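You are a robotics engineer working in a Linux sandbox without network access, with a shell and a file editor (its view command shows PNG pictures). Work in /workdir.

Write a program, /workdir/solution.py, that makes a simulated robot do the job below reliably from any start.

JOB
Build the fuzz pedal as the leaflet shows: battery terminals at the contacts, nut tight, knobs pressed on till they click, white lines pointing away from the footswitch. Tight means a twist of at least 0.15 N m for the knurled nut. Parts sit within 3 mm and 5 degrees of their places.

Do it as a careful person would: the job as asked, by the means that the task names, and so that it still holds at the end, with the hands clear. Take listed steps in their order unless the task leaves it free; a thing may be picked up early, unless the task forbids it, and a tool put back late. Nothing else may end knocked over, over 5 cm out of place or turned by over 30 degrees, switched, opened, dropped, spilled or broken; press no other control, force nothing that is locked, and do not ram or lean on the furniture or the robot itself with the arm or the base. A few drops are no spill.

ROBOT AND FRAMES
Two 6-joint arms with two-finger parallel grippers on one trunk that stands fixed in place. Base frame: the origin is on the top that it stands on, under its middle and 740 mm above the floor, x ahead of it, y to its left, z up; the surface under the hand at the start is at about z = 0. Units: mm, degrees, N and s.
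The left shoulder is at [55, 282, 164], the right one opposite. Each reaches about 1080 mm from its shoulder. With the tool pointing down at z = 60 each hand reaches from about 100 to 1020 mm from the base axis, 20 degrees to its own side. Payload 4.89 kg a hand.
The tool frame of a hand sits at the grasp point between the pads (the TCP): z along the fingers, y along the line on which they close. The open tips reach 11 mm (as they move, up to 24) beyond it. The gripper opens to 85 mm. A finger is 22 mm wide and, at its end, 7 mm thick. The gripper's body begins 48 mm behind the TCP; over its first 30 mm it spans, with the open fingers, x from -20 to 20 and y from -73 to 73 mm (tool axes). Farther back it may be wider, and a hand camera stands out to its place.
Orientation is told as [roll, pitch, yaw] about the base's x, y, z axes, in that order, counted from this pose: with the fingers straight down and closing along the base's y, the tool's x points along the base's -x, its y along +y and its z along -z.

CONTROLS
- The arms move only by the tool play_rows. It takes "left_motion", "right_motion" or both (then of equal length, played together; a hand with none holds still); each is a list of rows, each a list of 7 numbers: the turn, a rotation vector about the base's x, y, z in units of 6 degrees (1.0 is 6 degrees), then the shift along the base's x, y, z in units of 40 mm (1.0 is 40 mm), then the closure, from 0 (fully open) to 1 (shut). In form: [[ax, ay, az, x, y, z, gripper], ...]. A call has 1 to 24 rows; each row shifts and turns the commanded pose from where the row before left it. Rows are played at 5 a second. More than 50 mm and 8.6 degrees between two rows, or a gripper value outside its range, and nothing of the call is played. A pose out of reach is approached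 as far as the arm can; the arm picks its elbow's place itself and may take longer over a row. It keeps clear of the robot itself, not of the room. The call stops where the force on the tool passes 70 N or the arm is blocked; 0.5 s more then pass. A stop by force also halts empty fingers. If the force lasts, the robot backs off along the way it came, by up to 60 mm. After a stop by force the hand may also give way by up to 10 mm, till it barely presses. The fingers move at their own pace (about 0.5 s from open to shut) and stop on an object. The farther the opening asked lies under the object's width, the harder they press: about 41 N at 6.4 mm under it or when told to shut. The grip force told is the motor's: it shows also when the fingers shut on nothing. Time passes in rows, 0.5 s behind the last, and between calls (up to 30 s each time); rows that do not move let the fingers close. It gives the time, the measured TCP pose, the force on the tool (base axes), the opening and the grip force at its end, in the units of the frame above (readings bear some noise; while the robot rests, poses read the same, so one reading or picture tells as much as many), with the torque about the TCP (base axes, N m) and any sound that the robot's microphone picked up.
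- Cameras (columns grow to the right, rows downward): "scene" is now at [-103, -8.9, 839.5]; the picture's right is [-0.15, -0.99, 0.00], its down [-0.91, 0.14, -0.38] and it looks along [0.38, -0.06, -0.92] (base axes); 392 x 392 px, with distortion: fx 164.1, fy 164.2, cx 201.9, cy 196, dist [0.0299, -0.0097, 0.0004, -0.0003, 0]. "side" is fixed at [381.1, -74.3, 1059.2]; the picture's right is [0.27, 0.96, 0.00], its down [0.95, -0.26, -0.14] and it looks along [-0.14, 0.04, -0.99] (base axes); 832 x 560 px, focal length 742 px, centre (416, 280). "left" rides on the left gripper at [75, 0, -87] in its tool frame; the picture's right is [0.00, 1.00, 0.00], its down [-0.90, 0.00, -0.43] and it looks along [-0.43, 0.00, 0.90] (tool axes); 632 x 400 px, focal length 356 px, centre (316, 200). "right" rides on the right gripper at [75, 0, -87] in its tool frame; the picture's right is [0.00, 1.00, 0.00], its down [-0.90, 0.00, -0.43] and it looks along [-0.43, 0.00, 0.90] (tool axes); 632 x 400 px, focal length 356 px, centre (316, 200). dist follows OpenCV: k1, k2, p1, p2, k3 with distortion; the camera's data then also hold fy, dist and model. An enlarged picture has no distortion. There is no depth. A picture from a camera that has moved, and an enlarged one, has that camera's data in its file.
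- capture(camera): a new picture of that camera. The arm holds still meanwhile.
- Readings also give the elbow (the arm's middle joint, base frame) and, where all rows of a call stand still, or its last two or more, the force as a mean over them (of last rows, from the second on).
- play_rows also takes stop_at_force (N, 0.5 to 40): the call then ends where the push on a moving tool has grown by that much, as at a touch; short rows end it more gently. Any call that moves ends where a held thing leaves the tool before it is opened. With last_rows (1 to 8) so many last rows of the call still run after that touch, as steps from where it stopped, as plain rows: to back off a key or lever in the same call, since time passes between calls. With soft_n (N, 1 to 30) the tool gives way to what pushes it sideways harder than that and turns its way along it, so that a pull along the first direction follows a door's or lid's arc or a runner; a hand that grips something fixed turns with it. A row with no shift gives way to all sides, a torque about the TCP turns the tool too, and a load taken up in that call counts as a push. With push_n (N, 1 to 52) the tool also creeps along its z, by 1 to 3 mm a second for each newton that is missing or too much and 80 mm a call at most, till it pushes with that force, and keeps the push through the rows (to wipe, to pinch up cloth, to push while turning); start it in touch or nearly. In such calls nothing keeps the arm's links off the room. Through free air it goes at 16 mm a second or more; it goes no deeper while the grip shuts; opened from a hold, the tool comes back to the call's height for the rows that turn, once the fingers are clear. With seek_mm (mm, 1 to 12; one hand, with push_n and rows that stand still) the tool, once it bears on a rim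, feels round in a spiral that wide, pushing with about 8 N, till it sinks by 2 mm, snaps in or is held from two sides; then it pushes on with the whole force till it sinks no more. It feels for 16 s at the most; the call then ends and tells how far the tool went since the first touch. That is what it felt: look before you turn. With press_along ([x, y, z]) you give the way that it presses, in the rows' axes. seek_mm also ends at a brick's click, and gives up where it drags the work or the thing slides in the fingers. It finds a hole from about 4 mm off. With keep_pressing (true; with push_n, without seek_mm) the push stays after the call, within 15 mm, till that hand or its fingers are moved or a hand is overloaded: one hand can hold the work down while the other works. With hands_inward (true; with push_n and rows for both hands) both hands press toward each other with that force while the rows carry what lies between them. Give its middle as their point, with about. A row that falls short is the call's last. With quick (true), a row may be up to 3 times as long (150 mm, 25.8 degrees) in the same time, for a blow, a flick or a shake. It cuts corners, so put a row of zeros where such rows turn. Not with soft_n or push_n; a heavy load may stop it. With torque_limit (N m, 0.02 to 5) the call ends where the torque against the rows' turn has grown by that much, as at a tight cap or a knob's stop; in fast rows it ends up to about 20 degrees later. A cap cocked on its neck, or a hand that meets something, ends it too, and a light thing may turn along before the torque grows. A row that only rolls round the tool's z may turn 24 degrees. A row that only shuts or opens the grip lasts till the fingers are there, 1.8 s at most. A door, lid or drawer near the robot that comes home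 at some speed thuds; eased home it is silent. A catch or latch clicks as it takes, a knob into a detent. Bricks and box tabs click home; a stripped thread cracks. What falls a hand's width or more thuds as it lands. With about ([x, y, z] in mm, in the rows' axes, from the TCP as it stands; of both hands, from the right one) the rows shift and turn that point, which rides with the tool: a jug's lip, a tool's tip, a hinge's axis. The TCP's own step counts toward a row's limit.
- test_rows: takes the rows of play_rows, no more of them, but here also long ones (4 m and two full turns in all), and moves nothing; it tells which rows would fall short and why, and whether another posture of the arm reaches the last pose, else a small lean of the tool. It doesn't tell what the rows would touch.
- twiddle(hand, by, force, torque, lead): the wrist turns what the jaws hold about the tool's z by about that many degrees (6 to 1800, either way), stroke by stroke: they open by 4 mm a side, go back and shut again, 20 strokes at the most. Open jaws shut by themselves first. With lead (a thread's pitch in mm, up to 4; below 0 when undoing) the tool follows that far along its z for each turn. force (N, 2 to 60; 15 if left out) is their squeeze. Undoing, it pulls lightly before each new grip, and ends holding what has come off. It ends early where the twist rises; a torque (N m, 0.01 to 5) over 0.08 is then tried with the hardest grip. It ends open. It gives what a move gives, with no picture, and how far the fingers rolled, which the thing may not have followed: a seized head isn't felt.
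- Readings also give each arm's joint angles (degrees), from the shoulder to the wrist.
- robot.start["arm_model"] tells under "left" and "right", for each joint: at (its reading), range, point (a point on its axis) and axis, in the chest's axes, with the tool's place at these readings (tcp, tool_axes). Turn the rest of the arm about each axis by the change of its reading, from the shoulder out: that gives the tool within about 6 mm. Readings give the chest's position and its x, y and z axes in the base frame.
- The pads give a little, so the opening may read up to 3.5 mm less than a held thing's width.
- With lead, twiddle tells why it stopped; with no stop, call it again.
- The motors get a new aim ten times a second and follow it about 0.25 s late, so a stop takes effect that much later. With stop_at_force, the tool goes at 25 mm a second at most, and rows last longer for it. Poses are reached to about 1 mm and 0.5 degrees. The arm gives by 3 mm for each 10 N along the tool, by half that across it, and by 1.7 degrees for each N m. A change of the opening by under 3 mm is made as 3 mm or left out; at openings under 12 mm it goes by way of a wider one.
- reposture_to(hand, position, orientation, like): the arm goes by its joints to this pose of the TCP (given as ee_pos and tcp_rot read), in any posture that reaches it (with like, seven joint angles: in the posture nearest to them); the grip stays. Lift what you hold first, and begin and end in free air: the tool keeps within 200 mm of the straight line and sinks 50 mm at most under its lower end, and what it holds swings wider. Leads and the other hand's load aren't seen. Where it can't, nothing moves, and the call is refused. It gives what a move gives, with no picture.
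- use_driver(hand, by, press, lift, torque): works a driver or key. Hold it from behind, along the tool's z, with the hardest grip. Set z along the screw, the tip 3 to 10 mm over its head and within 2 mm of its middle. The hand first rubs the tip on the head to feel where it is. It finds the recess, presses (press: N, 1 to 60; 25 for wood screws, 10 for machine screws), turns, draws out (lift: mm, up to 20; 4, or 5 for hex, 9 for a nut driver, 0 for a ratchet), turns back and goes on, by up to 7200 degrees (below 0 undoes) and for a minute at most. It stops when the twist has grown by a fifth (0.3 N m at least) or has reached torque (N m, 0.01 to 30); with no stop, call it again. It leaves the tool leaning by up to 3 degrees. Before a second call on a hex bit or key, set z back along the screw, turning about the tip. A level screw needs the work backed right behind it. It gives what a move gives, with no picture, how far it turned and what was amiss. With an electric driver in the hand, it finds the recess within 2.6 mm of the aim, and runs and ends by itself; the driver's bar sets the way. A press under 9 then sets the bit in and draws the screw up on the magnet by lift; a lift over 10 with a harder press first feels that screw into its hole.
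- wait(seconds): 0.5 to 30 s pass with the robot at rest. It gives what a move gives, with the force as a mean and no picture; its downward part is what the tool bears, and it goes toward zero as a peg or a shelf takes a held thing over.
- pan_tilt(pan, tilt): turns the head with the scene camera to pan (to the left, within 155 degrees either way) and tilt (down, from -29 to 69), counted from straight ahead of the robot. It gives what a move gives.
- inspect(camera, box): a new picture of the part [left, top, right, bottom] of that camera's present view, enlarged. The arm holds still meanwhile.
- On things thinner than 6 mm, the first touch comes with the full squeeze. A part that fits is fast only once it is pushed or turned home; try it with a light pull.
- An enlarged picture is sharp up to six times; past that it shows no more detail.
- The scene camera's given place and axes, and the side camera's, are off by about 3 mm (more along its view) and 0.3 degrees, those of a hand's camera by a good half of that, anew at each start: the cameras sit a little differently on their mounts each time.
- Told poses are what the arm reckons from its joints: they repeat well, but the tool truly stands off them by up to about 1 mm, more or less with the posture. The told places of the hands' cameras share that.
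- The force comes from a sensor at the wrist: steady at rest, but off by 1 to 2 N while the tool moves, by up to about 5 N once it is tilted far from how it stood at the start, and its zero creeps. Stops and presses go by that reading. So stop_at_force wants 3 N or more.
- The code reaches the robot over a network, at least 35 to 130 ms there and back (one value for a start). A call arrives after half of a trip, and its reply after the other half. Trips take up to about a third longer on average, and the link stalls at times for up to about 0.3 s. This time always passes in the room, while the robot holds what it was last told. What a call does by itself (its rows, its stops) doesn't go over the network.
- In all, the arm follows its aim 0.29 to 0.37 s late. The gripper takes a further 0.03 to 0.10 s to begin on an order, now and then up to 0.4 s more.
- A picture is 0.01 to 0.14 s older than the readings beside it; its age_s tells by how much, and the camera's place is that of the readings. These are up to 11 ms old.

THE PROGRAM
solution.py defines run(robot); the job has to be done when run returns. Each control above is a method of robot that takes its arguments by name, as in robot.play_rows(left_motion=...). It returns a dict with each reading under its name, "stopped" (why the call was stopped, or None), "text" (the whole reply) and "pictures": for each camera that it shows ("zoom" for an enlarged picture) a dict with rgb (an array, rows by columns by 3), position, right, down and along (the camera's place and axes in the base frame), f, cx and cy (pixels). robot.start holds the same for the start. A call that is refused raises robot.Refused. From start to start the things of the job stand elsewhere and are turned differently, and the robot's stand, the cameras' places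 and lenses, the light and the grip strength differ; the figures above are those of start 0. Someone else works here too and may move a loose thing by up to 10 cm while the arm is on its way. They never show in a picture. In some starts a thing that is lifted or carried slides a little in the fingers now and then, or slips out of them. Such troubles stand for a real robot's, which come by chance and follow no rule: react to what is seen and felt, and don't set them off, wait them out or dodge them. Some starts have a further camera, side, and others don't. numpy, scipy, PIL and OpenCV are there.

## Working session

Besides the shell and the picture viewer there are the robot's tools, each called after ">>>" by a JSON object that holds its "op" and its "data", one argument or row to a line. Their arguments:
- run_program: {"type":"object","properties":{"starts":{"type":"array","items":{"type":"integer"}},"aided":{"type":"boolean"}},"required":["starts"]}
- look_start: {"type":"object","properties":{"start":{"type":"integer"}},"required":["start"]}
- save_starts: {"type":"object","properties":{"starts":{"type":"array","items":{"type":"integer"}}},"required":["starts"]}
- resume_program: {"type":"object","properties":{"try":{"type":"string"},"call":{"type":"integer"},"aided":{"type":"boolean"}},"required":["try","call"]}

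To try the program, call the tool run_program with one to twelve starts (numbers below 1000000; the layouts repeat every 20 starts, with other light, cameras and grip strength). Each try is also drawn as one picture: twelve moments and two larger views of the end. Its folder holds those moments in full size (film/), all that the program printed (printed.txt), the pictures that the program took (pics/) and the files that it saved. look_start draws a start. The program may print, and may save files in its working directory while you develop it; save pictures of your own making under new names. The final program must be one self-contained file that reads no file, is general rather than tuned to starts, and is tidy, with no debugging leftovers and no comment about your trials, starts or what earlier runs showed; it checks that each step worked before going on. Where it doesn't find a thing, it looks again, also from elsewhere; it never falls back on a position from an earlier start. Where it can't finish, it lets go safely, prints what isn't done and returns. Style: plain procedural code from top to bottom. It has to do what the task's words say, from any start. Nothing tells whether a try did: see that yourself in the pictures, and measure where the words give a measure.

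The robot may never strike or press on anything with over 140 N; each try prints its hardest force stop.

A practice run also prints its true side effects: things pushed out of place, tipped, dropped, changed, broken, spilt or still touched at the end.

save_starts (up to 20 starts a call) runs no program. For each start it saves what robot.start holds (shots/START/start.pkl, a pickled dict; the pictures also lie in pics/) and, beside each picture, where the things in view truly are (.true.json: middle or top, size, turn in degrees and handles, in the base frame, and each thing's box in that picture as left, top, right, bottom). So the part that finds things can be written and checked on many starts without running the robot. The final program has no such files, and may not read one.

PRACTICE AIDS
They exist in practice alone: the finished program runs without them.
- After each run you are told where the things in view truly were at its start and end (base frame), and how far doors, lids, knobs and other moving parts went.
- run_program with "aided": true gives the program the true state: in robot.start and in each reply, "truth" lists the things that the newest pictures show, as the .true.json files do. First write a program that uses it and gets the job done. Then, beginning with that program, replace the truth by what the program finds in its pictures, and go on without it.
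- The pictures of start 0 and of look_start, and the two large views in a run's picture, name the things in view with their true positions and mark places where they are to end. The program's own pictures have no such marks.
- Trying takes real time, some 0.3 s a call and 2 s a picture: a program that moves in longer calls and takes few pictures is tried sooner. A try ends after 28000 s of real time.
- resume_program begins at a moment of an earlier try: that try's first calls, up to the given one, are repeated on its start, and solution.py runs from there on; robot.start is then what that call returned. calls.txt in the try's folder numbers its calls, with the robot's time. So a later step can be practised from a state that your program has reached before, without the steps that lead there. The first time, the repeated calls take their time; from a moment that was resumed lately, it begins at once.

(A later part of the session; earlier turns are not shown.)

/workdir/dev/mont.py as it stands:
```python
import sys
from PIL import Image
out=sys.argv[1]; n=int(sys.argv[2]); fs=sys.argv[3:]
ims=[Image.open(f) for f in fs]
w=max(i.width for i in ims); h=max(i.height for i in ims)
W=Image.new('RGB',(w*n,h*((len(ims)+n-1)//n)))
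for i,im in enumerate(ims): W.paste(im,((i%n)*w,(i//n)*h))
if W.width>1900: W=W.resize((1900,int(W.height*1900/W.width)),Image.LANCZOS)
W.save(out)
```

>>> {"op": "run_program", "data": {
  "starts": [52,57,53,56,60,61,62,63,64,65,66,67]
}}

```text
start 52: the program ran to its end; ended at 727 s after 610 calls; force stops 0; side effects: none; picture: runs/035_start52/film.png
truly, at the start (base frame, mm): pedal chassis middle [441.0, 14.0, 29.0], turned 58.0 degrees; block battery middle [256.0, 276.0, 9.0], turned 11.0 degrees; circuit board middle [307.0, -158.0, 26.0], turned 97.0 degrees; pedal shell middle [182.0, -25.0, 16.0], turned 32.0 degrees; knurled nut middle [310.0, 276.0, 5.0], turned -124.0 degrees; pointer knob middle [178.0, -178.0, 8.0], turned 157.0 degrees; pointer knob middle [487.0, -207.0, 8.0], turned 156.0 degrees; pedal leaflet middle [627.0, 82.0, 133.0], turned -88.0 degrees; board rest middle [303.0, 145.0, 8.0], turned -90.0 degrees; pickup cover middle [378.0, 470.0, 10.0], turned -87.0 degrees; steel pole middle [293.0, 410.0, 17.0], turned -90.0 degrees; steel pole middle [293.0, 440.0, 17.0], turned -90.0 degrees; steel pole middle [253.0, 410.0, 17.0], turned -90.0 degrees; steel pole middle [293.0, 470.0, 17.0], turned -90.0 degrees; steel pole middle [253.0, 440.0, 17.0], turned -90.0 degrees; steel pole middle [293.0, 500.0, 17.0], turned -90.0 degrees
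truly, at the end (base frame, mm): pedal chassis middle [443.0, 15.0, 29.0], turned 58.0 degrees; block battery middle [427.0, 26.0, 15.0], turned 58.0 degrees; circuit board middle [426.0, 26.0, 40.0], turned 58.0 degrees; pedal shell middle [444.0, 15.0, 22.0], turned 58.0 degrees; knurled nut middle [475.0, -5.0, 43.0], turned -88.0 degrees; pointer knob middle [403.0, 23.0, 50.0], turned 58.0 degrees; pointer knob middle [437.0, 19.0, 50.0], turned 58.0 degrees; pointer knob middle [419.0, 48.0, 50.0], turned 58.0 degrees; board rest middle [303.0, 145.0, 8.0], turned -90.0 degrees; pedal leaflet middle [627.0, 82.0, 133.0], turned -88.0 degrees
The pedal is built.
None
calls 610 clock 727 cpu 46 real 705

start 57: the program ran to its end; ended at 234 s after 300 calls; force stops 0; side effects: none; picture: runs/035_start57/film.png
truly, at the start (base frame, mm): pedal chassis middle [142.0, -110.0, 29.0], turned -4.0 degrees; block battery middle [105.0, 94.0, 9.0], turned -39.0 degrees; circuit board middle [428.0, 136.0, 15.0], turned -165.0 degrees; pedal shell middle [224.0, -363.0, 16.0], turned 12.0 degrees; knurled nut middle [425.0, 214.0, 5.0], turned 95.0 degrees; pointer knob middle [276.0, -18.0, 8.0], turned 51.0 degrees; pointer knob middle [312.0, -144.0, 8.0], turned -55.0 degrees; pointer knob middle [420.0, -113.0, 8.0], turned -75.0 degrees; pedal leaflet middle [586.0, -94.0, 133.0], turned -88.0 degrees; pickup cover middle [378.0, 370.0, 10.0], turned -87.0 degrees; steel pole middle [293.0, 310.0, 17.0], turned -90.0 degrees; steel pole middle [293.0, 340.0, 17.0], turned -90.0 degrees; board rest middle [303.0, 45.0, 8.0], turned -90.0 degrees; steel pole middle [293.0, 370.0, 17.0], turned -90.0 degrees; steel pole middle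 [253.0, 310.0, 17.0], turned -90.0 degrees; steel pole middle [253.0, 340.0, 17.0], turned -90.0 degrees
truly, at the end (base frame, mm): pedal chassis middle [141.0, -110.0, 29.0], turned -4.0 degrees; block battery middle [143.0, -90.0, 15.0], turned -3.0 degrees; circuit board middle [142.0, -90.0, 40.0], turned -4.0 degrees; pedal shell middle [196.0, -225.0, 16.0], turned 0.0 degrees; knurled nut middle [425.0, 214.0, 5.0], turned 95.0 degrees; pointer knob middle [276.0, -18.0, 8.0], turned 51.0 degrees; pointer knob middle [312.0, -144.0, 8.0], turned -55.0 degrees; pointer knob middle [420.0, -113.0, 8.0], turned -75.0 degrees; board rest middle [303.0, 45.0, 8.0], turned -90.0 degrees; pedal leaflet middle [586.0, -94.0, 133.0], turned -88.0 degrees
Not done: shell, nut, knob, knob, knob.
None
calls 300 clock 234 cpu 25 real 253

start 53: the program ran to its end; ended at 580 s after 440 calls; force stops 0; side effects: none; picture: runs/035_start53/film.png
truly, at the start (base frame, mm): pedal chassis middle [228.0, 43.0, 29.0], turned 64.0 degrees; block battery middle [117.0, 175.0, 9.0], turned -124.0 degrees; circuit board middle [294.0, 326.0, 15.0], turned -178.0 degrees; pedal shell middle [119.0, -103.0, 16.0], turned -71.0 degrees; knurled nut middle [271.0, 220.0, 5.0], turned -8.0 degrees; pointer knob middle [226.0, -124.0, 8.0], turned 126.0 degrees; pointer knob middle [183.0, -177.0, 8.0], turned -87.0 degrees; pointer knob middle [130.0, -224.0, 8.0], turned 59.0 degrees; pedal leaflet middle [533.0, 27.0, 133.0], turned -91.0 degrees; pickup cover middle [278.0, 470.0, 10.0], turned -87.0 degrees; steel pole middle [193.0, 410.0, 17.0], turned -90.0 degrees; pickup leaflet middle [527.0, 660.0, 133.0], turned -90.0 degrees;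 steel pole middle [193.0, 440.0, 17.0], turned -90.0 degrees; steel pole middle [193.0, 470.0, 17.0], turned -90.0 degrees; steel pole middle [193.0, 500.0, 17.0], turned -90.0 degrees; steel pole middle [153.0, 410.0, 17.0], turned -90.0 degrees
truly, at the end (base frame, mm): pedal chassis middle [231.0, 43.0, 29.0], turned 63.0 degrees; block battery middle [213.0, 52.0, 15.0], turned 63.0 degrees; circuit board middle [213.0, 52.0, 40.0], turned 63.0 degrees; pedal shell middle [232.0, 43.0, 22.0], turned 63.0 degrees; knurled nut middle [265.0, 26.0, 43.0], turned 36.0 degrees; pointer knob middle [225.0, 46.0, 50.0], turned 63.0 degrees; pointer knob middle [191.0, 46.0, 50.0], turned 63.0 degrees; pointer knob middle [205.0, 73.0, 50.0], turned 63.0 degrees; pedal leaflet middle [533.0, 27.0, 133.0], turned -91.0 degrees; board rest middle [203.0, 145.0, 8.0], turned -90.0 degrees
The pedal is built.
None
calls 440 clock 580 cpu 35 real 589

start 56: the program ran to its end; ended at 547 s after 418 calls; force stops 0; side effects: none; picture: runs/035_start56/film.png
truly, at the start (base frame, mm): pedal chassis middle [132.0, -28.0, 29.0], turned -25.0 degrees; block battery middle [247.0, 274.0, 9.0], turned -62.0 degrees; circuit board middle [163.0, 157.0, 15.0], turned 117.0 degrees; pedal shell middle [337.0, -276.0, 16.0], turned -157.0 degrees; knurled nut middle [435.0, 88.0, 5.0], turned -9.0 degrees; pointer knob middle [322.0, -50.0, 8.0], turned 49.0 degrees; pointer knob middle [216.0, -154.0, 8.0], turned 52.0 degrees; pointer knob middle [471.0, -270.0, 8.0], turned -57.0 degrees; pedal leaflet middle [629.0, 4.0, 133.0], turned -89.0 degrees; pickup cover middle [378.0, 420.0, 10.0], turned -87.0 degrees; pickup leaflet middle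 [627.0, 610.0, 133.0], turned -90.0 degrees
truly, at the end (base frame, mm): pedal chassis middle [132.0, -29.0, 29.0], turned -26.0 degrees; block battery middle [142.0, -11.0, 15.0], turned -26.0 degrees; circuit board middle [142.0, -10.0, 40.0], turned -26.0 degrees; pedal shell middle [132.0, -29.0, 22.0], turned -26.0 degrees; knurled nut middle [116.0, -63.0, 43.0], turned -56.0 degrees; pointer knob middle [135.0, 11.0, 50.0], turned -25.0 degrees; pointer knob middle [136.0, -22.0, 50.0], turned -25.0 degrees; pointer knob middle [162.0, -2.0, 50.0], turned -26.0 degrees; board rest middle [303.0, 95.0, 8.0], turned -90.0 degrees; pedal leaflet middle [629.0, 4.0, 133.0], turned -89.0 degrees
The pedal is built.
None
calls 418 clock 547 cpu 34 real 559

start 60: the program ran to its end; ended at 472 s after 389 calls; force stops 0; side effects: none; picture: runs/035_start60/film.png
truly, at the start (base frame, mm): pedal chassis middle [277.0, -37.0, 29.0], turned -11.0 degrees; block battery middle [227.0, 186.0, 9.0], turned 108.0 degrees; circuit board middle [384.0, 74.0, 15.0], turned -56.0 degrees; pedal shell middle [137.0, 34.0, 16.0], turned -29.0 degrees; knurled nut middle [404.0, 171.0, 5.0], turned 60.0 degrees; pointer knob middle [108.0, -238.0, 8.0], turned 43.0 degrees; pointer knob middle [210.0, -210.0, 8.0], turned 67.0 degrees; pointer knob middle [317.0, -127.0, 8.0], turned -83.0 degrees; pedal leaflet middle [564.0, -8.0, 133.0], turned -89.0 degrees; board rest middle [253.0, 95.0, 8.0], turned -90.0 degrees; pickup cover middle [328.0, 420.0, 10.0], turned -87.0 degrees
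truly, at the end (base frame, mm): pedal chassis middle [279.0, -38.0, 29.0], turned -11.0 degrees; block battery middle [282.0, -19.0, 15.0], turned -11.0 degrees; circuit board middle [283.0, -18.0, 40.0], turned -11.0 degrees; pedal shell middle [279.0, -38.0, 22.0], turned -11.0 degrees; knurled nut middle [271.0, -76.0, 43.0], turned 29.0 degrees; pointer knob middle [301.0, -4.0, 50.0], turned -10.0 degrees; pointer knob middle [272.0, 2.0, 50.0], turned -11.0 degrees; pointer knob middle [280.0, -31.0, 50.0], turned -11.0 degrees; pedal leaflet middle [564.0, -8.0, 133.0], turned -89.0 degrees; board rest middle [253.0, 95.0, 8.0], turned -90.0 degrees
The pedal is built.
None
calls 389 clock 472 cpu 33 real 502

start 61: the program ran to its end; ended at 550 s after 424 calls; force stops 1, the hardest at 70 N; side effects: none; picture: runs/035_start61/film.png
truly, at the start (base frame, mm): pedal chassis middle [217.0, -62.0, 29.0], turned -146.0 degrees; block battery middle [161.0, 146.0, 9.0], turned -68.0 degrees; circuit board middle [327.0, 163.0, 15.0], turned -133.0 degrees; pedal shell middle [415.0, -75.0, 16.0], turned -29.0 degrees; knurled nut middle [417.0, 37.0, 5.0], turned -118.0 degrees; pointer knob middle [196.0, -315.0, 8.0], turned -154.0 degrees; pointer knob middle [417.0, -223.0, 8.0], turned 58.0 degrees; pointer knob middle [234.0, -170.0, 8.0], turned 164.0 degrees; pedal leaflet middle [624.0, -132.0, 133.0], turned -89.0 degrees; pickup cover middle [378.0, 370.0, 10.0], turned -87.0 degrees; steel pole middle [293.0, 310.0, 17.0], turned -90.0 degrees; board rest middle [303.0, 45.0, 8.0], turned -90.0 degrees; steel pole middle [293.0, 340.0, 17.0], turned -90.0 degrees; steel pole middle [293.0, 370.0, 17.0], turned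 -90.0 degrees; steel pole middle [253.0, 310.0, 17.0], turned -90.0 degrees
truly, at the end (base frame, mm): pedal chassis middle [219.0, -64.0, 29.0], turned -147.0 degrees; block battery middle [230.0, -81.0, 15.0], turned -147.0 degrees; circuit board middle [230.0, -82.0, 40.0], turned -147.0 degrees; pedal shell middle [219.0, -64.0, 22.0], turned -147.0 degrees; knurled nut middle [198.0, -32.0, 43.0], turned 74.0 degrees; pointer knob middle [226.0, -104.0, 50.0], turned -147.0 degrees; pointer knob middle [252.0, -88.0, 50.0], turned -148.0 degrees; pointer knob middle [223.0, -71.0, 50.0], turned -147.0 degrees; board rest middle [303.0, 45.0, 8.0], turned -90.0 degrees; pedal leaflet middle [624.0, -132.0, 133.0], turned -89.0 degrees
The pedal is built.
None
calls 424 clock 550 cpu 35 real 578

start 62: the program ran to its end; ended at 871 s after 755 calls; force stops 0; side effects: none; picture: runs/035_start62/film.png
truly, at the start (base frame, mm): pedal chassis middle [449.0, 113.0, 29.0], turned -160.0 degrees; block battery middle [333.0, 178.0, 9.0], turned -79.0 degrees; circuit board middle [220.0, -89.0, 22.0], turned 131.0 degrees; pedal shell middle [362.0, -332.0, 16.0], turned -169.0 degrees; knurled nut middle [357.0, 55.0, 5.0], turned 7.0 degrees; pointer knob middle [223.0, -352.0, 8.0], turned -62.0 degrees; pointer knob middle [248.0, -223.0, 8.0], turned 22.0 degrees; pointer knob middle [301.0, -185.0, 8.0], turned -15.0 degrees; pedal leaflet middle [631.0, -75.0, 133.0], turned -89.0 degrees; pickup cover middle [378.0, 370.0, 10.0], turned -87.0 degrees; pickup leaflet middle [627.0, 560.0, 133.0], turned -90.0 degrees; steel pole middle [293.0, 310.0, 17.0], turned -90.0 degrees; steel pole middle [293.0, 340.0,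 17.0], turned -90.0 degrees; board rest middle [262.0, -29.0, 8.0], turned -54.0 degrees; steel pole middle [293.0, 370.0, 17.0], turned -90.0 degrees; steel pole middle [293.0, 400.0, 17.0], turned -90.0 degrees
truly, at the end (base frame, mm): pedal chassis middle [448.0, 116.0, 29.0], turned -164.0 degrees; block battery middle [455.0, 97.0, 15.0], turned -164.0 degrees; circuit board middle [454.0, 96.0, 40.0], turned -164.0 degrees; pedal shell middle [449.0, 116.0, 22.0], turned -164.0 degrees; knurled nut middle [438.0, 152.0, 43.0], turned -174.0 degrees; pointer knob middle [473.0, 84.0, 50.0], turned -163.0 degrees; pointer knob middle [392.0, -90.0, 8.0], turned -163.0 degrees; pointer knob middle [450.0, 108.0, 50.0], turned -164.0 degrees; board rest middle [261.0, -29.0, 8.0], turned -55.0 degrees; pedal leaflet middle [631.0, -75.0, 133.0], turned -89.0 degrees
Not done: knob.
None
calls 755 clock 871 cpu 51 real 855

start 63: the program ran to its end; ended at 528 s after 431 calls; force stops 0; side effects: none; picture: runs/035_start63/film.png
truly, at the start (base frame, mm): pedal chassis middle [415.0, -68.0, 29.0], turned -79.0 degrees; block battery middle [159.0, 101.0, 9.0], turned -52.0 degrees; circuit board middle [411.0, 224.0, 15.0], turned -88.0 degrees; pedal shell middle [178.0, -135.0, 16.0], turned -95.0 degrees; knurled nut middle [220.0, 300.0, 5.0], turned 92.0 degrees; pointer knob middle [267.0, -121.0, 8.0], turned -106.0 degrees; pointer knob middle [300.0, -77.0, 8.0], turned -11.0 degrees; pointer knob middle [519.0, -224.0, 8.0], turned 143.0 degrees; pedal leaflet middle [627.0, 20.0, 133.0], turned -90.0 degrees; pickup leaflet middle [627.0, 660.0, 133.0], turned -90.0 degrees; pickup cover middle [378.0, 470.0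, 10.0], turned -87.0 degrees
truly, at the end (base frame, mm): pedal chassis middle [418.0, -67.0, 29.0], turned -80.0 degrees; block battery middle [438.0, -64.0, 15.0], turned -81.0 degrees; circuit board middle [438.0, -64.0, 40.0], turned -80.0 degrees; pedal shell middle [418.0, -68.0, 22.0], turned -80.0 degrees; knurled nut middle [380.0, -74.0, 43.0], turned -4.0 degrees; pointer knob middle [458.0, -76.0, 50.0], turned -81.0 degrees; pointer knob middle [426.0, -66.0, 50.0], turned -81.0 degrees; pointer knob middle [453.0, -46.0, 50.0], turned -80.0 degrees; board rest middle [303.0, 145.0, 8.0], turned -90.0 degrees; pedal leaflet middle [627.0, 20.0, 133.0], turned -90.0 degrees
The pedal is built.
None
calls 431 clock 528 cpu 33 real 558

start 64: the program ran to its end; ended at 516 s after 411 calls; force stops 0; side effects: none; picture: runs/035_start64/film.png
truly, at the start (base frame, mm): pedal chassis middle [187.0, -138.0, 29.0], turned 135.0 degrees; block battery middle [289.0, 192.0, 9.0], turned 141.0 degrees; circuit board middle [376.0, -139.0, 15.0], turned 3.0 degrees; pedal shell middle [375.0, -9.0, 16.0], turned 151.0 degrees; knurled nut middle [366.0, 251.0, 5.0], turned -110.0 degrees; pointer knob middle [290.0, -207.0, 8.0], turned -133.0 degrees; pointer knob middle [403.0, -332.0, 8.0], turned -94.0 degrees; pointer knob middle [334.0, -218.0, 8.0], turned -35.0 degrees; pedal leaflet middle [635.0, -14.0, 133.0], turned -90.0 degrees; board rest middle [303.0, 95.0, 8.0], turned -90.0 degrees
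truly, at the end (base frame, mm): pedal chassis middle [187.0, -138.0, 29.0], turned 131.0 degrees; block battery middle [172.0, -152.0, 15.0], turned 132.0 degrees; circuit board middle [172.0, -152.0, 40.0], turned 131.0 degrees; pedal shell middle [187.0, -139.0, 22.0], turned 131.0 degrees; knurled nut middle [216.0, -113.0, 43.0], turned 0.0 degrees; pointer knob middle [181.0, -144.0, 50.0], turned 132.0 degrees; pointer knob middle [149.0, -152.0, 50.0], turned 132.0 degrees; pointer knob middle [169.0, -175.0, 50.0], turned 132.0 degrees; board rest middle [303.0, 95.0, 8.0], turned -90.0 degrees; pedal leaflet middle [635.0, -14.0, 133.0], turned -90.0 degrees
The pedal is built.
None
calls 411 clock 516 cpu 32 real 548

start 65: the program ran to its end; ended at 439 s after 306 calls; force stops 0; side effects: none; picture: runs/035_start65/film.png
truly, at the start (base frame, mm): pedal chassis middle [181.0, 0.0, 29.0], turned 84.0 degrees; block battery middle [159.0, 211.0, 9.0], turned -139.0 degrees; circuit board middle [217.0, 97.0, 26.0], turned -27.0 degrees; pedal shell middle [329.0, -107.0, 16.0], turned -125.0 degrees; knurled nut middle [328.0, 152.0, 5.0], turned 150.0 degrees; pointer knob middle [153.0, -112.0, 8.0], turned 52.0 degrees; pointer knob middle [207.0, -311.0, 8.0], turned 178.0 degrees; pointer knob middle [309.0, -324.0, 8.0], turned -180.0 degrees; pedal leaflet middle [608.0, -36.0, 133.0], turned -88.0 degrees; board rest middle [231.0, 132.0, 8.0], turned -79.0 degrees; steel pole middle [293.0, 410.0, 17.0], turned -90.0 degrees; pickup cover middle [378.0, 470.0, 10.0], turned -87.0 degrees
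truly, at the end (base frame, mm): pedal chassis middle [185.0, 2.0, 29.0], turned 84.0 degrees; block battery middle [164.0, 4.0, 15.0], turned 84.0 degrees; circuit board middle [164.0, 4.0, 40.0], turned 84.0 degrees; pedal shell middle [185.0, 2.0, 22.0], turned 84.0 degrees; knurled nut middle [222.0, -2.0, 43.0], turned -146.0 degrees; pointer knob middle [153.0, -112.0, 8.0], turned 52.0 degrees; pointer knob middle [207.0, -311.0, 8.0], turned 178.0 degrees; pointer knob middle [309.0, -324.0, 8.0], turned -180.0 degrees; pedal leaflet middle [608.0, -36.0, 133.0], turned -88.0 degrees; board rest middle [230.0, 132.0, 8.0], turned -79.0 degrees
Not done: knob, knob, knob.
None
calls 306 clock 439 cpu 40 real 467

start 66: the program ran to its end; ended at 524 s after 421 calls; force stops 0; side effects: none; picture: runs/035_start66/film.png
truly, at the start (base frame, mm): pedal chassis middle [362.0, -55.0, 29.0], turned -116.0 degrees; block battery middle [167.0, 99.0, 9.0], turned -157.0 degrees; circuit board middle [358.0, 91.0, 26.0], turned 157.0 degrees; pedal shell middle [168.0, -145.0, 16.0], turned -53.0 degrees; knurled nut middle [381.0, 182.0, 5.0], turned 10.0 degrees; pointer knob middle [363.0, -313.0, 8.0], turned 92.0 degrees; pointer knob middle [360.0, -186.0, 8.0], turned 75.0 degrees; pointer knob middle [441.0, -209.0, 8.0], turned -166.0 degrees; pedal leaflet middle [554.0, 64.0, 133.0], turned -88.0 degrees; pickup leaflet middle [627.0, 610.0, 133.0], turned -90.0 degrees; pickup cover middle [378.0, 420.0, 10.0], turned -87.0 degrees
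truly, at the end (base frame, mm): pedal chassis middle [362.0, -55.0, 29.0], turned -116.0 degrees; block battery middle [380.0, -64.0, 15.0], turned -116.0 degrees; circuit board middle [381.0, -64.0, 40.0], turned -116.0 degrees; pedal shell middle [361.0, -55.0, 22.0], turned -116.0 degrees; knurled nut middle [328.0, -38.0, 43.0], turned -128.0 degrees; pointer knob middle [389.0, -85.0, 50.0], turned -117.0 degrees; pointer knob middle [402.0, -58.0, 50.0], turned -116.0 degrees; pointer knob middle [369.0, -58.0, 50.0], turned -116.0 degrees; board rest middle [373.0, 56.0, 8.0], turned -114.0 degrees; pedal leaflet middle [554.0, 64.0, 133.0], turned -88.0 degrees
The pedal is built.
None
calls 421 clock 524 cpu 35 real 558

start 67: the program ran to its end; ended at 538 s after 424 calls; force stops 0; side effects: none; picture: runs/035_start67/film.png
truly, at the start (base frame, mm): pedal chassis middle [393.0, -126.0, 29.0], turned -78.0 degrees; block battery middle [201.0, 165.0, 9.0], turned -49.0 degrees; circuit board middle [421.0, 210.0, 15.0], turned 64.0 degrees; pedal shell middle [242.0, -63.0, 16.0], turned 100.0 degrees; knurled nut middle [340.0, -23.0, 5.0], turned 92.0 degrees; pointer knob middle [151.0, -294.0, 8.0], turned -23.0 degrees; pointer knob middle [266.0, -223.0, 8.0], turned -3.0 degrees; pointer knob middle [373.0, -254.0, 8.0], turned 132.0 degrees; pedal leaflet middle [596.0, -15.0, 133.0], turned -94.0 degrees; board rest middle [303.0, 45.0, 8.0], turned -90.0 degrees; pickup cover middle [378.0, 370.0, 10.0], turned -87.0 degrees; steel pole middle [293.0, 310.0, 17.0], turned -90.0 degrees
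truly, at the end (base frame, mm): pedal chassis middle [393.0, -128.0, 29.0], turned -79.0 degrees; block battery middle [413.0, -124.0, 15.0], turned -79.0 degrees; circuit board middle [414.0, -124.0, 40.0], turned -79.0 degrees; pedal shell middle [394.0, -128.0, 22.0], turned -79.0 degrees; knurled nut middle [356.0, -135.0, 43.0], turned -7.0 degrees; pointer knob middle [434.0, -135.0, 50.0], turned -79.0 degrees; pointer knob middle [428.0, -106.0, 50.0], turned -79.0 degrees; pointer knob middle [402.0, -126.0, 50.0], turned -79.0 degrees; board rest middle [303.0, 45.0, 8.0], turned -90.0 degrees; pedal leaflet middle [596.0, -15.0, 133.0], turned -94.0 degrees
The pedal is built.
None
calls 424 clock 538 cpu 37 real 590
```

```bash
cd /workdir; echo == 57; sed -n '/> install shell/,$p' runs/035_start57/trace.txt | grep -v "^[0-9]* *\. " | cut -c1-135 | head -70; echo == 65; sed -n '/> install nut/,$p' runs/035_start65/trace.txt | tail -32 | cut -c1-150
```

```text
== 57
105 > install shell (0.0 0.0 5.6|0.0 t0.0) t=102
105  > level_lens left (141.6 -111.1 36.6|-93.6 t0.0) t=102
105  > pick_up left shell (0.0 0.0 31.0|-90.0 t0.0) 58 78 t=102
109   exam shell share 0.97 score 0.94 (224.5 -363.4 -0.0|11.8 t0.0) n332  moved 0.7 0.0  v036 
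113   exam shell share 0.97 score 0.92 (224.3 -363.2 -0.0|11.7 t0.0) n268  moved 0.2 0.1  v037 
115   exam shell share 0.97 score 0.91 (224.1 -363.4 -0.0|11.8 t0.0) n250  moved 0.3 0.1  v038 
116  > put_on left (0.0 0.0 5.6|0.0 t0.0) t=116
118   < travel left (220.0 -140.9 135.0|-93.5 t0.3) = False
121   exam chassis share 0.86 score 0.63 (141.8 -111.0 -0.0|-3.7 t0.0) n689  moved 0.2 0.1  v039 
121   < check_hold left = False
121  < put_on = False
121  > put_aside left t=121
123  > sits left shell (0.0 0.0 5.6|0.0 t0.0) 4 t=124
126   exam chassis share 0.43 score -0.01 (141.6 -111.3 -0.0|-3.7 t0.0) n407  moved 0.4 0.1 FAIL v040 
126   > survey left t=125
129    whole v041
130    lie knob 0.89 (422.0 -112.0 -0.0|-74.2 t0.0) v042 
131    lie knob 0.90 (278.1 -17.1 0.0|49.4 t0.0) v043 
132    lie knob 0.88 (314.2 -142.9 -0.0|-54.8 t0.0) v044 
135    whole v045
136    lie chassis 0.43 (199.0 -225.2 -0.0|179.6 t0.0) v046 
137    lie nut 0.09 (171.1 -237.0 -0.0|0.0 t0.0) v047 
140    whole v048
141    lie chassis 0.41 (197.5 -225.6 -0.0|-179.4 t0.0) v049 
142    lie nut 0.15 (175.3 -235.6 0.0|0.0 t0.0) v050 
145    whole v051
146    lie nut 0.93 (426.3 212.4 -0.0|-0.0 t0.0) v052 
149    whole v053
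152    whole v054
155   whole v055
158   whole v056
159   lie chassis 0.20 (197.8 -227.8 0.0|177.5 t0.0) v057 
162   whole v058
165   whole v059
166   lie chassis 0.48 (197.4 -223.2 -0.0|0.4 t0.0) v060 
169   whole v061
172   whole v062
175   whole v063
178   whole v064
178   > survey left t=159
181    whole v065
182    lie nut 0.93 (426.7 214.5 -0.0|0.0 t0.0) v066 
183    lie knob 0.79 (311.9 -142.4 -0.0|-55.4 t0.0) v067 
184    lie knob 0.89 (419.5 -112.0 -0.0|-77.5 t0.0) v068 
185    lie knob 0.88 (276.2 -16.8 -0.0|53.2 t0.0) v069 
188    whole v070
191    whole v071
194    whole v072
195    lie chassis 0.40 (198.4 -224.8 -0.0|-179.5 t0.0) v073 
198    whole v074
199    lie chassis 0.43 (198.3 -225.5 -0.0|179.6 t0.0) v075 
202    whole v076
205   whole v077
208   whole v078
209   lie chassis 0.26 (197.7 -227.2 -0.0|178.3 t0.0) v079 
212   whole v080
215   whole v081
216   lie chassis 0.43 (197.9 -222.2 -0.0|-0.0 t0.0) v082 
219   whole v083
222   whole v084
225   whole v085
228   whole v086
228   < see_pedal left (220.0 -140.9 170.3|-93.6 t0.3) = False
228  < sits = False
228  > survey left t=189
231   whole v087
232   lie nut 0.93 (426.5 214.5 -0.0|0.0 t0.0) v088 
233   lie knob 0.79 (311.8 -142.5 -0.0|-57.2 t0.0) v089 
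234   lie knob 0.89 (419.3 -111.9 -0.0|-78.1 t0.0) v090 
235   lie knob 0.87 (275.9 -16.9 -0.0|52.9 t0.0) v091 
== 65
295  < travel right (45.0 -180.0 705.0|60.0 t0.0) = False
295  < park right = False
295  < work_with left = False
296  < travel right (45.0 -180.0 705.0|60.0 t0.0) = False
296  < park right = False
296  < work_with left = False
297  < travel right (45.0 -180.0 705.0|60.0 t0.0) = False
297  < park right = False
297  < work_with left = False
298  < travel right (45.0 -180.0 705.0|60.0 t0.0) = False
298  < park right = False
298  < work_with left = False
299  < travel right (45.0 -180.0 705.0|60.0 t0.0) = False
299  < park right = False
299  < work_with left = False
300  < travel right (45.0 -180.0 705.0|60.0 t0.0) = False
300  < park right = False
300  < work_with left = False
301  < travel right (45.0 -180.0 705.0|60.0 t0.0) = False
301  < park right = False
301  < work_with left = False
302  < travel right (45.0 -180.0 705.0|60.0 t0.0) = False
302  < park right = False
302  < work_with left = False
303  < travel right (45.0 -180.0 705.0|60.0 t0.0) = False
303  < park right = False
303  < work_with left = False
304  < travel right (45.0 -180.0 705.0|60.0 t0.0) = False
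304  < park right = False
304  < work_with left = False
304 < install = False
306 END
```

```bash
cd /workdir && sed -n '/> install knob/,$p' runs/035_start62/trace.txt | grep -vE "^[0-9]* *\. .* w (8[0-9]|3[0-9]|2[0-9]|0)\.[0-9] |whole|lie " | cut -c1-135 | head -150
```

```text
306 > install knob (0.0 8.0 41.3|0.0 t0.0) t=398
306  > level_lens left (451.7 108.7 71.5|-118.3 t0.0) t=398
306  > pick_up left knob (0.0 0.0 30.2|45.0 t0.0) 17 37 t=398
310   exam knob share 0.97 score 0.89 (301.5 -184.6 -0.0|-15.6 t0.0) n98  moved 1.1 3.2  v079 
314   exam knob share 0.95 score 0.92 (302.0 -184.6 -0.0|-15.6 t0.0) n95  moved 0.5 0.1  v080 
316   exam knob share 0.99 score 0.83 (301.9 -184.5 -0.0|-15.6 t0.0) n65  moved 0.1 0.1  v081 
317  > put_on left (0.0 8.0 41.3|0.0 t0.0) t=413
320   exam chassis share 0.68 score 0.71 (449.3 116.6 0.0|-163.7 t0.0) n481  moved 0.3 0.4  v082 
321   exam knob share 1.00 score 0.79 (439.0 95.3 106.6|-163.1 t0.1) n66 held moved 0.8 0.4  v083 
324   exam knob share 0.99 score 0.78 (452.6 109.5 65.5|-163.7 t0.1) n66 held moved 1.0 0.2  v084 
325   exam chassis share 0.74 score 0.73 (449.6 116.5 0.0|-163.7 t0.0) n358  moved 0.3 0.0  v085 
327   . l 14 stop=4 (452.8 108.6 83.2|-119.0 t0.1) F [0.4, 0.1, 1.0] Tz 0.02 w 16.7 40.5 STOP stopped in row 6 (left hand): the force o
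331   exam chassis share 0.64 score 0.72 (449.7 116.5 0.0|-163.8 t0.0) n483  moved 0.1 0.1  v086 
332   exam knob share 1.00 score 0.79 (437.8 94.9 106.2|-163.2 t0.1) n66 held moved 0.8 0.3  v087 
335   exam knob share 1.00 score 0.79 (451.7 109.2 64.2|-163.3 t0.1) n66 held moved 0.8 0.2  v088 
336   exam chassis share 0.72 score 0.72 (449.7 116.5 0.0|-163.7 t0.0) n359  moved 0.0 0.1  v089 
338   . l 14 stop=4 (453.0 108.9 83.2|-118.5 t0.1) F [-0.1, 0.1, 0.6] Tz 0.01 w 16.7 40.5 STOP stopped in row 6 (left hand): the force 
342   exam knob share 1.00 score 0.79 (451.5 109.2 64.8|-163.9 t0.4) n66 held moved 0.9 0.1  v090 
343   exam chassis share 0.73 score 0.73 (449.3 116.2 0.0|-163.7 t0.0) n357  moved 0.5 0.0  v091 
345   . l 14 stop=4 (450.5 108.4 71.9|-119.0 t0.3) F [0.4, 0.0, 0.8] Tz 0.0 w 16.7 41.0 STOP stopped in row 13 (left hand): the force o
348  > sits left knob (0.0 8.0 42.1|0.0 t0.0) 2.5 t=440
351   exam chassis share 0.62 score 0.66 (448.5 116.1 0.1|-163.6 t0.0) n533  moved 0.9 0.1  v092 
352   exam knob share 0.91 score 0.89 (450.7 108.5 44.0|-163.9 t0.0) n97  moved 1.9 0.3  v093 
352  > press_on left knob (0.0 8.0 41.3|0.0 t0.0) t=441
360  > sits left knob (0.0 8.0 41.3|0.0 t0.0) 5 t=452
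363   exam chassis share 0.67 score 0.69 (449.3 116.2 0.1|-163.6 t0.0) n535  moved 0.8 0.0  v094 
364   exam knob share 0.92 score 0.87 (451.4 108.6 42.5|-163.8 t0.1) n97  moved 1.1 0.3  v095 
364 > install knob (-15.0 38.0 41.3|0.0 t0.0) t=453
364  > level_lens left (474.4 84.0 71.6|16.4 t0.0) t=453
364  > pick_up left knob (0.0 0.0 30.2|180.0 t0.0) 17 37 t=453
368   exam knob share 0.99 score 0.89 (248.6 -223.3 -0.0|21.7 t0.0) n98  moved 2.7 0.8  v096 
372   exam knob share 0.99 score 0.92 (248.5 -222.9 -0.0|21.6 t0.0) n98  moved 0.5 0.0  v097 
374   exam knob share 1.00 score 0.90 (248.9 -224.0 -0.0|20.5 t0.0) n69  moved 1.2 1.1  v098 
375  > put_on left (-15.0 38.0 41.3|0.0 t0.0) t=468
377   < travel left (449.3 116.2 135.0|17.7 t0.2) = False
380   exam chassis share 0.78 score 0.85 (448.8 116.4 0.1|-163.5 t0.0) n522  moved 0.5 0.0  v099 
380   < check_hold left = False
380  < put_on = False
380  > put_aside left t=475
382  > sits left knob (-15.0 38.0 42.1|0.0 t0.0) 2.5 t=477
385   exam chassis share 0.63 score 0.68 (448.7 116.3 0.1|-163.6 t0.0) n572  moved 0.1 0.1  v100 
386   exam knob share 0.23 score 0.32 (473.8 84.1 39.6|95.1 t0.0) n98  moved 2.5 101.3 FAIL v101 
386  < sits = False
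386  > survey left t=479
408  > level_lens left (473.8 84.1 71.6|-118.6 t0.0) t=492
408  > pick_up left knob (0.0 0.0 30.2|45.0 t0.0) 17 37 t=492
412   exam knob share 0.96 score 0.89 (223.3 -352.2 -0.0|-61.8 t0.0) n98  moved 2.4 1.8  v113 
416   exam knob share 0.93 score 0.91 (223.6 -352.3 -0.0|-61.8 t0.0) n95  moved 0.3 0.0  v114 
418   exam knob share 0.96 score 0.89 (223.8 -351.7 -0.0|-62.4 t0.0) n66  moved 0.6 0.7  v115 
419  > put_on left (-15.0 38.0 41.3|0.0 t0.0) t=505
422   exam chassis share 0.65 score 0.76 (449.1 116.4 0.1|-164.0 t0.0) n534  moved 0.4 0.4  v116 
423   exam knob share 0.99 score 0.77 (435.8 94.8 104.2|-164.0 t0.2) n67 held moved 0.0 0.4  v117 
426   exam knob share 1.00 score 0.79 (473.5 84.4 63.7|-164.1 t0.1) n66 held moved 0.1 0.2  v118 
427   exam chassis share 0.72 score 0.79 (448.4 116.1 0.1|-164.1 t0.0) n414  moved 0.8 0.1  v119 
429   . l 14 stop=4 (473.0 83.8 73.1|-118.3 t0.1) F [0.2, 0.0, 1.2] Tz 0.01 w 16.7 40.8 STOP stopped in row 12 (left hand): the force o
432  > sits left knob (-15.0 38.0 42.1|0.0 t0.0) 2.5 t=519
435   exam chassis share 0.59 score 0.77 (448.8 116.0 0.1|-164.0 t0.0) n580  moved 0.4 0.1  v120 
436   exam knob share 0.93 score 0.92 (473.4 83.6 42.7|-163.3 t0.1) n95  moved 0.6 0.7  v121 
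436  > press_on left knob (-15.0 38.0 41.3|0.0 t0.0) t=520
444  > sits left knob (-15.0 38.0 41.3|0.0 t0.0) 5 t=532
447   exam chassis share 0.64 score 0.73 (449.0 116.2 0.1|-163.7 t0.0) n581  moved 0.2 0.4  v122 
448   exam knob share 0.94 score 0.92 (473.8 83.9 41.6|-163.3 t0.1) n95  moved 0.3 0.4  v123 
448 > install knob (15.0 38.0 41.3|0.0 t0.0) t=533
448  > shift_part knob -163.68441877559545 t=533
448   > pick_up left knob (19.7 -0.0 2.7|-0.0 t77.0) 16.737031010338 36.737031010338 t=533
453    exam knob share 0.51 score 0.67 (472.1 -131.5 8.4|121.1 t90.0) n91  moved 0.3 0.1  v124 
457    exam knob share 0.55 score 0.73 (471.7 -130.9 8.4|125.0 t90.0) n96  moved 0.8 4.0  v125 
459    exam knob share 0.66 score 0.74 (469.9 -132.3 8.4|128.8 t90.0) n74  moved 2.3 3.8  v126 
460   > put_down left (210.0 90.0 8.4|-42.5 t90.0) t=552
464    . l 12 stop=4 (206.5 91.7 28.3|-50.2 t13.0) F [-0.6, -0.3, 0.9] Tz -0.02 w 16.5 40.8 STOP stopped in row 11 (left hand): the for
466   > put_aside left t=565
466  > survey left t=565
485  > shift_part knob -163.68441877559545 t=577
485   > pick_up left knob (-20.2 0.0 18.5|180.0 t65.0) 16.737031014292427 36.73703101429243 t=577
489    exam knob share 0.85 score 0.89 (204.5 104.5 8.4|-103.3 t90.0) n98  moved 0.1 0.4  v135 
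493    exam knob share 0.75 score 0.82 (204.9 104.3 8.4|-105.5 t90.0) n98  moved 0.4 2.2  v136 
495    exam knob share 0.74 score 0.68 (205.3 104.4 8.4|-105.9 t90.0) n68  moved 0.4 0.3  v137 
496   > put_down left (390.0 -90.0 2.9|93.4 t20.0) t=591
498    < travel left (390.3 -102.5 43.8|-84.8 t45.0) = False
498   > put_aside left t=593
500  > survey left t=596
519  > shift_part knob -163.68441877559545 t=608
519   > pick_up left knob (-20.2 0.0 18.4|180.0 t65.0) 16.73703102138316 36.73703102138316 t=608
523    exam knob share 0.86 score 0.89 (194.7 78.1 8.4|-111.0 t90.0) n98  moved 0.4 0.0  v146 
527    exam knob share 0.69 score 0.85 (194.0 77.6 8.4|-107.2 t90.0) n98  moved 0.9 3.8  v147 
529    exam knob share 0.77 score 0.71 (194.4 77.7 8.4|-107.8 t90.0) n68  moved 0.4 0.6  v148 
530   > put_down left (390.0 -90.0 2.9|85.3 t20.0) t=621
534    . l 12 stop=4 (390.4 -102.3 26.2|-96.8 t45.5) F [-1.1, -1.6, 1.7] Tz -0.14 w 16.7 40.4 STOP stopped in row 12 (left hand): the f
536   > put_aside left t=634
536  > survey left t=634
555  > shift_part knob -163.68441877559545 t=648
563   > pick_up right knob (-20.2 0.0 18.5|-180.0 t65.0) 16.737030906559255 36.737030906559255 t=659
567    exam knob share 0.90 score 0.83 (387.0 -100.3 8.4|83.7 t90.0) n98  moved 0.8 0.5  v157 
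571    exam knob share 0.99 score 0.76 (386.9 -100.2 8.4|84.1 t90.0) n98  moved 0.1 0.4  v158 
573    exam knob share 0.98 score 0.71 (387.0 -100.0 8.4|85.0 t90.0) n67  moved 0.2 1.0  v159 
574   > put_down right (210.0 90.0 2.9|-80.5 t20.0) t=673
576    < travel right (207.6 102.5 43.4|98.6 t45.0) = False
576   > put_aside right t=678
578  > survey right t=680
597  > shift_part knob -163.68441877559545 t=692
597   > pick_up right knob (-20.2 -0.0 18.4|-180.0 t65.0) 16.737030976035612 36.73703097603561 t=692
601    exam knob share 0.56 score 0.72 (396.6 -66.6 8.4|103.4 t90.0) n98  moved 2.1 6.2  v168 
605    exam knob share 0.69 score 0.68 (394.9 -65.7 8.4|95.7 t90.0) n98  moved 2.0 7.7  v169 
607    exam knob share 0.62 score 0.70 (395.6 -63.7 8.4|99.7 t90.0) n71  moved 2.2 4.1  v170 
608   > put_down right (210.0 90.0 2.9|-54.2 t20.0) t=706
612    . r 12 stop=4 (203.6 102.7 26.7|128.2 t45.2) F [0.9, 0.2, 1.0] Tz -0.03 w 16.7 41.0 STOP stopped in row 10 (right hand): the for
614   > put_aside right t=719
614  > survey right t=719
634  > level_lens right (445.2 75.5 71.5|46.3 t0.0) t=735
637   exam chassis share 0.67 score 0.85 (448.2 115.8 0.0|-163.7 t0.0) n586  moved 0.8 0.0  v179 
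638   exam chassis share 0.77 score 0.87 (448.2 116.1 -1.3|-163.6 t0.1) n586  moved 1.4 0.1  v180 
638  > pick_up right knob (0.0 0.0 30.2|-150.0 t0.0) 17 37 t=739
642   exam knob share 0.63 score 0.72 (208.5 91.0 0.0|-53.8 t0.0) n98  moved 3.1 2.1  v181 
646   exam knob share 0.57 score 0.69 (208.2 91.7 0.0|-53.5 t0.0) n98  moved 0.8 0.3  v182 
649  < pick_up = False
649  > level_lens right (444.4 75.1 71.5|-13.7 t0.0) t=754
649  > pick_up right knob (0.0 0.0 30.2|150.0 t0.0) 17 37 t=754
653   exam knob share 0.71 score 0.68 (204.0 85.7 0.0|132.3 t0.0) n98  moved 7.2 174.2  v183 
653  < pick_up = False
653  > level_lens right (444.4 75.1 71.5|166.3 t0.0) t=758
653  > pick_up right knob (0.0 0.0 30.2|-30.0 t0.0) 17 37 t=758
657   exam knob share 0.72 score 0.69 (204.1 86.0 -0.0|132.3 t0.0) n98  moved 0.3 0.1  v184 
661   exam knob share 0.69 score 0.58 (203.7 85.7 -0.0|-47.5 t0.0) n97  moved 0.5 179.7  v185 
664  < pick_up = False
668  > level_lens left (444.4 75.1 71.5|-133.7 t0.0) t=780
668  > pick_up left knob (0.0 0.0 30.2|30.0 t0.0) 17 37 t=780
672   exam knob share 0.73 score 0.74 (204.7 85.3 -0.0|129.8 t0.0) n98  moved 1.1 177.3  v186 
672  < pick_up = False
672  > level_lens left (444.4 75.1 71.5|46.3 t0.0) t=785
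672  > pick_up left knob (0.0 0.0 30.2|-150.0 t0.0) 17 37 t=785
676   exam knob share 0.75 score 0.71 (204.8 85.4 -0.0|129.9 t0.0) n98  moved 0.1 0.1  v187 
680   exam knob share 0.62 score 0.68 (204.4 85.5 -0.0|-50.4 t0.0) n97  moved 0.4 179.7  v188 
683  < pick_up = False
683  > level_lens left (444.4 75.1 71.5|-58.7 t0.0) t=797
683  > pick_up left knob (0.0 0.0 30.2|105.0 t0.0) 17 37 t=797
687   exam knob share 0.60 score 0.81 (204.9 85.4 -0.0|-48.1 t0.0) n95  moved 0.5 2.3  v189 
691   exam knob share 0.63 score 0.72 (204.4 86.0 -0.0|-48.0 t0.0) n96  moved 0.7 0.1  v190 
693   exam knob share 0.72 score 0.62 (202.2 85.6 -0.0|-31.6 t0.0) n76  moved 2.2 16.4  v191 
694  > put_on left (15.0 38.0 41.3|0.0 t0.0) t=810
697   exam chassis share 0.61 score 0.88 (448.9 116.4 0.1|-163.9 t0.0) n539  moved 0.9 0.2  v192 
698   exam knob share 0.73 score 0.75 (456.3 93.8 105.8|14.9 t0.4) n75 held moved 0.2 178.7  v193 
701   exam knob share 0.70 score 0.67 (443.9 74.9 65.3|-163.8 t0.1) n76 held moved 0.0 0.3  v194 
702   exam chassis share 0.60 score 0.82 (448.8 116.2 0.0|-163.7 t0.1) n302  moved 0.1 0.2  v195 
704   . l 15 stop=4 (445.6 76.2 83.7|106.5 t0.1) F [0.1, 0.2, 0.7] Tz 0.01 w 16.7 40.7 STOP stopped in row 7 (left hand): the force on 
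708   exam chassis share 0.66 score 0.86 (448.6 116.3 0.0|-163.7 t0.1) n526  moved 0.2 0.0  v196 
709   exam knob share 0.70 score 0.67 (440.3 138.7 105.4|-163.6 t0.2) n75 held moved 0.0 0.0  v197 
712   exam knob share 0.71 score 0.67 (445.5 75.3 64.8|-164.2 t0.1) n75 held moved 0.2 0.5  v198 
713   exam chassis share 0.60 score 0.83 (448.8 116.1 0.0|-163.7 t0.1) n294  moved 0.3 0.0  v199 
715   . l 15 stop=4 (446.6 77.0 83.5|106.5 t0.1) F [0.1, 0.3, 1.0] Tz 0.0 w 16.7 40.8 STOP stopped in row 6 (left hand): the force on t
719   exam knob share 0.71 score 0.67 (445.2 75.9 65.1|-163.9 t0.1) n75 held moved 0.3 0.2  v200 
```

```bash
cd /workdir && grep -nE "check_hold left = False|check_hold right = False|leaves|left the|heard" runs/035*/trace.txt | grep -v snap | cut -c1-220 | head -20; sed -n '/> install nut/,$p' runs/035_start65/trace.txt | grep -vE "^[0-9]* *\. " | cut -c1-130 | head -50 | tail -22; tail -22 runs/035_start65/calls.txt | cut -c1-200 | head -8; ls runs/035_start65
```

```text
runs/035_start52/trace.txt:68:123   < check_hold right = False
runs/035_start52/trace.txt:163:316    . r 3 (475.0 -6.0 74.0|14.5 t0.2) F [0.1, 0.2, 0.1] Tz 0.01 w 14.0 0.1 STOP stopped in row 3 (right hand): the held thing left the tool; 
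runs/035_start52/trace.txt:178:336   . r 15 (479.3 -117.0 117.1|39.4 t0.2) F [0.6, -0.4, -0.1] Tz 0.01 w 0.0 34.1 STOP stopped in row 8 (right hand): the held thing left the tool; 
runs/035_start52/trace.txt:181:339   < check_hold right = False
runs/035_start53/trace.txt:132:263   . l 1 (264.4 26.2 73.9|-174.9 t0.1) F [0.6, 0.0, -0.4] Tz 0.02 w 18.0 0.1 STOP stopped in row 1 (left hand): the held thing left the tool;  
runs/035_start53/trace.txt:156:311    . l 3 (265.5 26.3 74.6|-92.3 t0.3) F [0.8, -0.6, -0.6] Tz 0.03 w 14.8 0.0 STOP stopped in row 3 (left hand): the held thing left the tool;  
runs/035_start56/trace.txt:130:281    . l 3 (115.5 -62.4 74.7|-115.0 t0.1) F [0.1, -0.2, 0.8] Tz -0.03 w 14.5 0.1 STOP stopped in row 3 (left hand): the held thing left the tool;  
runs/035_start56/trace.txt:139:289    . l 3 (115.4 -62.0 74.4|-115.1 t0.1) F [-0.6, 0.3, -0.6] Tz -0.02 w 13.9 0.0 STOP stopped in row 3 (left hand): the held thing left the tool;  
runs/035_start57/trace.txt:66:118   . l 8 (220.0 -144.0 134.1|-93.1 t0.3) F [-0.3, -0.2, -0.6] Tz 0.02 w 0.0 33.0 STOP stopped in row 8 (left hand): the held thing left the tool;  
runs/035_start57/trace.txt:69:121   < check_hold left = False
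runs/035_start60/trace.txt:100:182   . l 1 (270.2 -73.8 76.1|177.2 t0.2) F [1.4, 0.0, -0.1] Tz 0.01 w 18.5 0.1 STOP stopped in row 1 (left hand): the held thing left the tool;  
runs/035_start60/trace.txt:123:252    . l 3 (271.3 -75.6 74.4|-90.0 t0.1) F [-1.2, 0.7, -0.7] Tz 0.01 w 13.7 0.0 STOP stopped in row 3 (left hand): the held thing left the tool;  
runs/035_start60/trace.txt:132:260    . l 3 (271.4 -76.0 74.5|-89.7 t0.1) F [0.2, 0.5, -1.6] Tz 0.01 w 13.7 0.1 STOP stopped in row 3 (left hand): the held thing left the tool;  
runs/035_start61/trace.txt:101:177   . l 1 (195.8 -31.0 77.6|173.4 t0.1) F [0.4, 0.1, 0.2] Tz 0.02 w 18.0 0.0 STOP stopped in row 1 (left hand): the held thing left the tool;  
runs/035_start61/trace.txt:103:182   . l 1 (196.0 -31.6 77.7|173.2 t0.0) F [-0.1, -0.3, 0.1] Tz -0.02 w 18.0 0.2 STOP stopped in row 1 (left hand): the held thing left the tool;  
runs/035_start61/trace.txt:111:212   . l 1 (196.1 -31.8 73.8|173.1 t0.1) F [0.3, -0.6, 0.4] Tz 0.0 w 18.0 0.1 STOP stopped in row 1 (left hand): the held thing left the tool;  
runs/035_start61/trace.txt:131:256    . l 2 (197.6 -32.4 74.3|-104.0 t0.3) F [0.3, -0.9, -0.5] Tz 0.0 w 13.9 0.2 STOP stopped in row 2 (left hand): the held thing left the tool;  
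runs/035_start61/trace.txt:140:264    . l 3 (196.6 -32.1 74.3|-104.1 t0.2) F [0.1, -0.5, 0.1] Tz -0.02 w 13.7 0.1 STOP stopped in row 3 (left hand): the held thing left the tool;  
runs/035_start62/trace.txt:123:216   . l 1 (436.3 152.2 78.1|-148.4 t0.0) F [0.1, 0.3, -0.5] Tz 0.01 w 18.1 0.1 STOP stopped in row 1 (left hand): the held thing left the tool;  
runs/035_start62/trace.txt:125:221   . l 1 (436.7 151.9 76.9|-148.7 t0.2) F [0.4, 0.2, 0.0] Tz 0.01 w 18.1 0.0 STOP stopped in row 1 (left hand): the held thing left the tool;  
288  > sits right nut (0.0 -38.0 38.6|0.0 t0.0) 180 t=407
291   exam chassis share 0.79 score 0.62 (184.6 2.2 0.1|84.1 t0.0) n482  moved 1.0 0.5  v069 
292   exam nut share 0.79 score 0.80 (222.4 -1.6 38.1|84.1 t0.0) n119  moved 0.6 0.0  v070 
292 > install knob (0.0 8.0 41.3|0.0 t0.0) t=409
293  < travel right (45.0 -180.0 705.0|60.0 t0.0) = False
293  < park right = False
293  < work_with left = False
294  < travel right (45.0 -180.0 705.0|60.0 t0.0) = False
294  < park right = False
294  < work_with left = False
295  < travel right (45.0 -180.0 705.0|60.0 t0.0) = False
295  < park right = False
295  < work_with left = False
296  < travel right (45.0 -180.0 705.0|60.0 t0.0) = False
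296  < park right = False
296  < work_with left = False
297  < travel right (45.0 -180.0 705.0|60.0 t0.0) = False
297  < park right = False
297  < work_with left = False
298  < travel right (45.0 -180.0 705.0|60.0 t0.0) = False
298  < park right = False
298  < work_with left = False
285 404.1 s play_rows
286 405.2 s play_rows
287 406.1 s play_rows
288 407.4 s play_rows
289 407.7 s test_rows
290 409.0 s play_rows
291 409.1 s inspect
292 409.4 s inspect
calls.txt
film
film.png
pics
printed.txt
solution.py
trace.txt
v001.jpg
v001.npz
v002.jpg
v002.npz
v003.jpg
v003.npz
v004.jpg
v004.npz
v005.jpg
v005.npz
v006.jpg
v006.npz
v007.jpg
v007.npz
v008.jpg
v008.npz
v009.jpg
v009.npz
v010.jpg
v010.npz
v011.jpg
v011.npz
v012.jpg
v012.npz
v013.jpg
v013.npz
v014.jpg
v014.npz
v015.jpg
v015.npz
v016.jpg
v016.npz
v017.jpg
v017.npz
v018.jpg
v018.npz
v019.jpg
v019.npz
v020.jpg
v020.npz
v021.jpg
v021.npz
v022.jpg
v022.npz
v023.jpg
v023.npz
v024.jpg
v024.npz
v025.jpg
v025.npz
v026.jpg
v026.npz
v027.jpg
v027.npz
v028.jpg
v028.npz
v029.jpg
v029.npz
v030.jpg
v030.npz
v031.jpg
v031.npz
v032.jpg
v032.npz
v033.jpg
v033.npz
v034.jpg
v034.npz
v035.jpg
v035.npz
v036.jpg
v036.npz
v037.jpg
v037.npz
v038.jpg
v038.npz
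v039.jpg
v039.npz
v040.jpg
v040.npz
v041.jpg
v041.npz
v042.jpg
v042.npz
v043.jpg
v043.npz
v044.jpg
v044.npz
v045.jpg
v045.npz
v046.jpg
v046.npz
v047.jpg
v047.npz
v048.jpg
v048.npz
v049.jpg
v049.npz
v050.jpg
v050.npz
v051.jpg
v051.npz
v052.jpg
v052.npz
v053.jpg
v053.npz
v054.jpg
v054.npz
v055.jpg
v055.npz
v056.jpg
v056.npz
v057.jpg
v057.npz
v058.jpg
v058.npz
v059.jpg
v059.npz
v060.jpg
v060.npz
v061.jpg
v061.npz
v062.jpg
v062.npz
v063.jpg
v063.npz
v064.jpg
v064.npz
v065.jpg
v065.npz
v066.jpg
v066.npz
v067.jpg
v067.npz
v068.jpg
v068.npz
v069.jpg
v069.npz
v070.jpg
v070.npz
```

```bash
cd /workdir && python3 dev/mont.py /tmp/m1.png 3 runs/035_start57/v045.jpg runs/035_start57/v046.jpg runs/035_start57/v060.jpg runs/035_start62/v124.jpg runs/035_start62/v168.jpg runs/035_start62/v181.jpg runs/035_start62/v189.jpg runs/035_start62/v193.jpg runs/035_start62/v146.jpg
```

```text
(no output)
```

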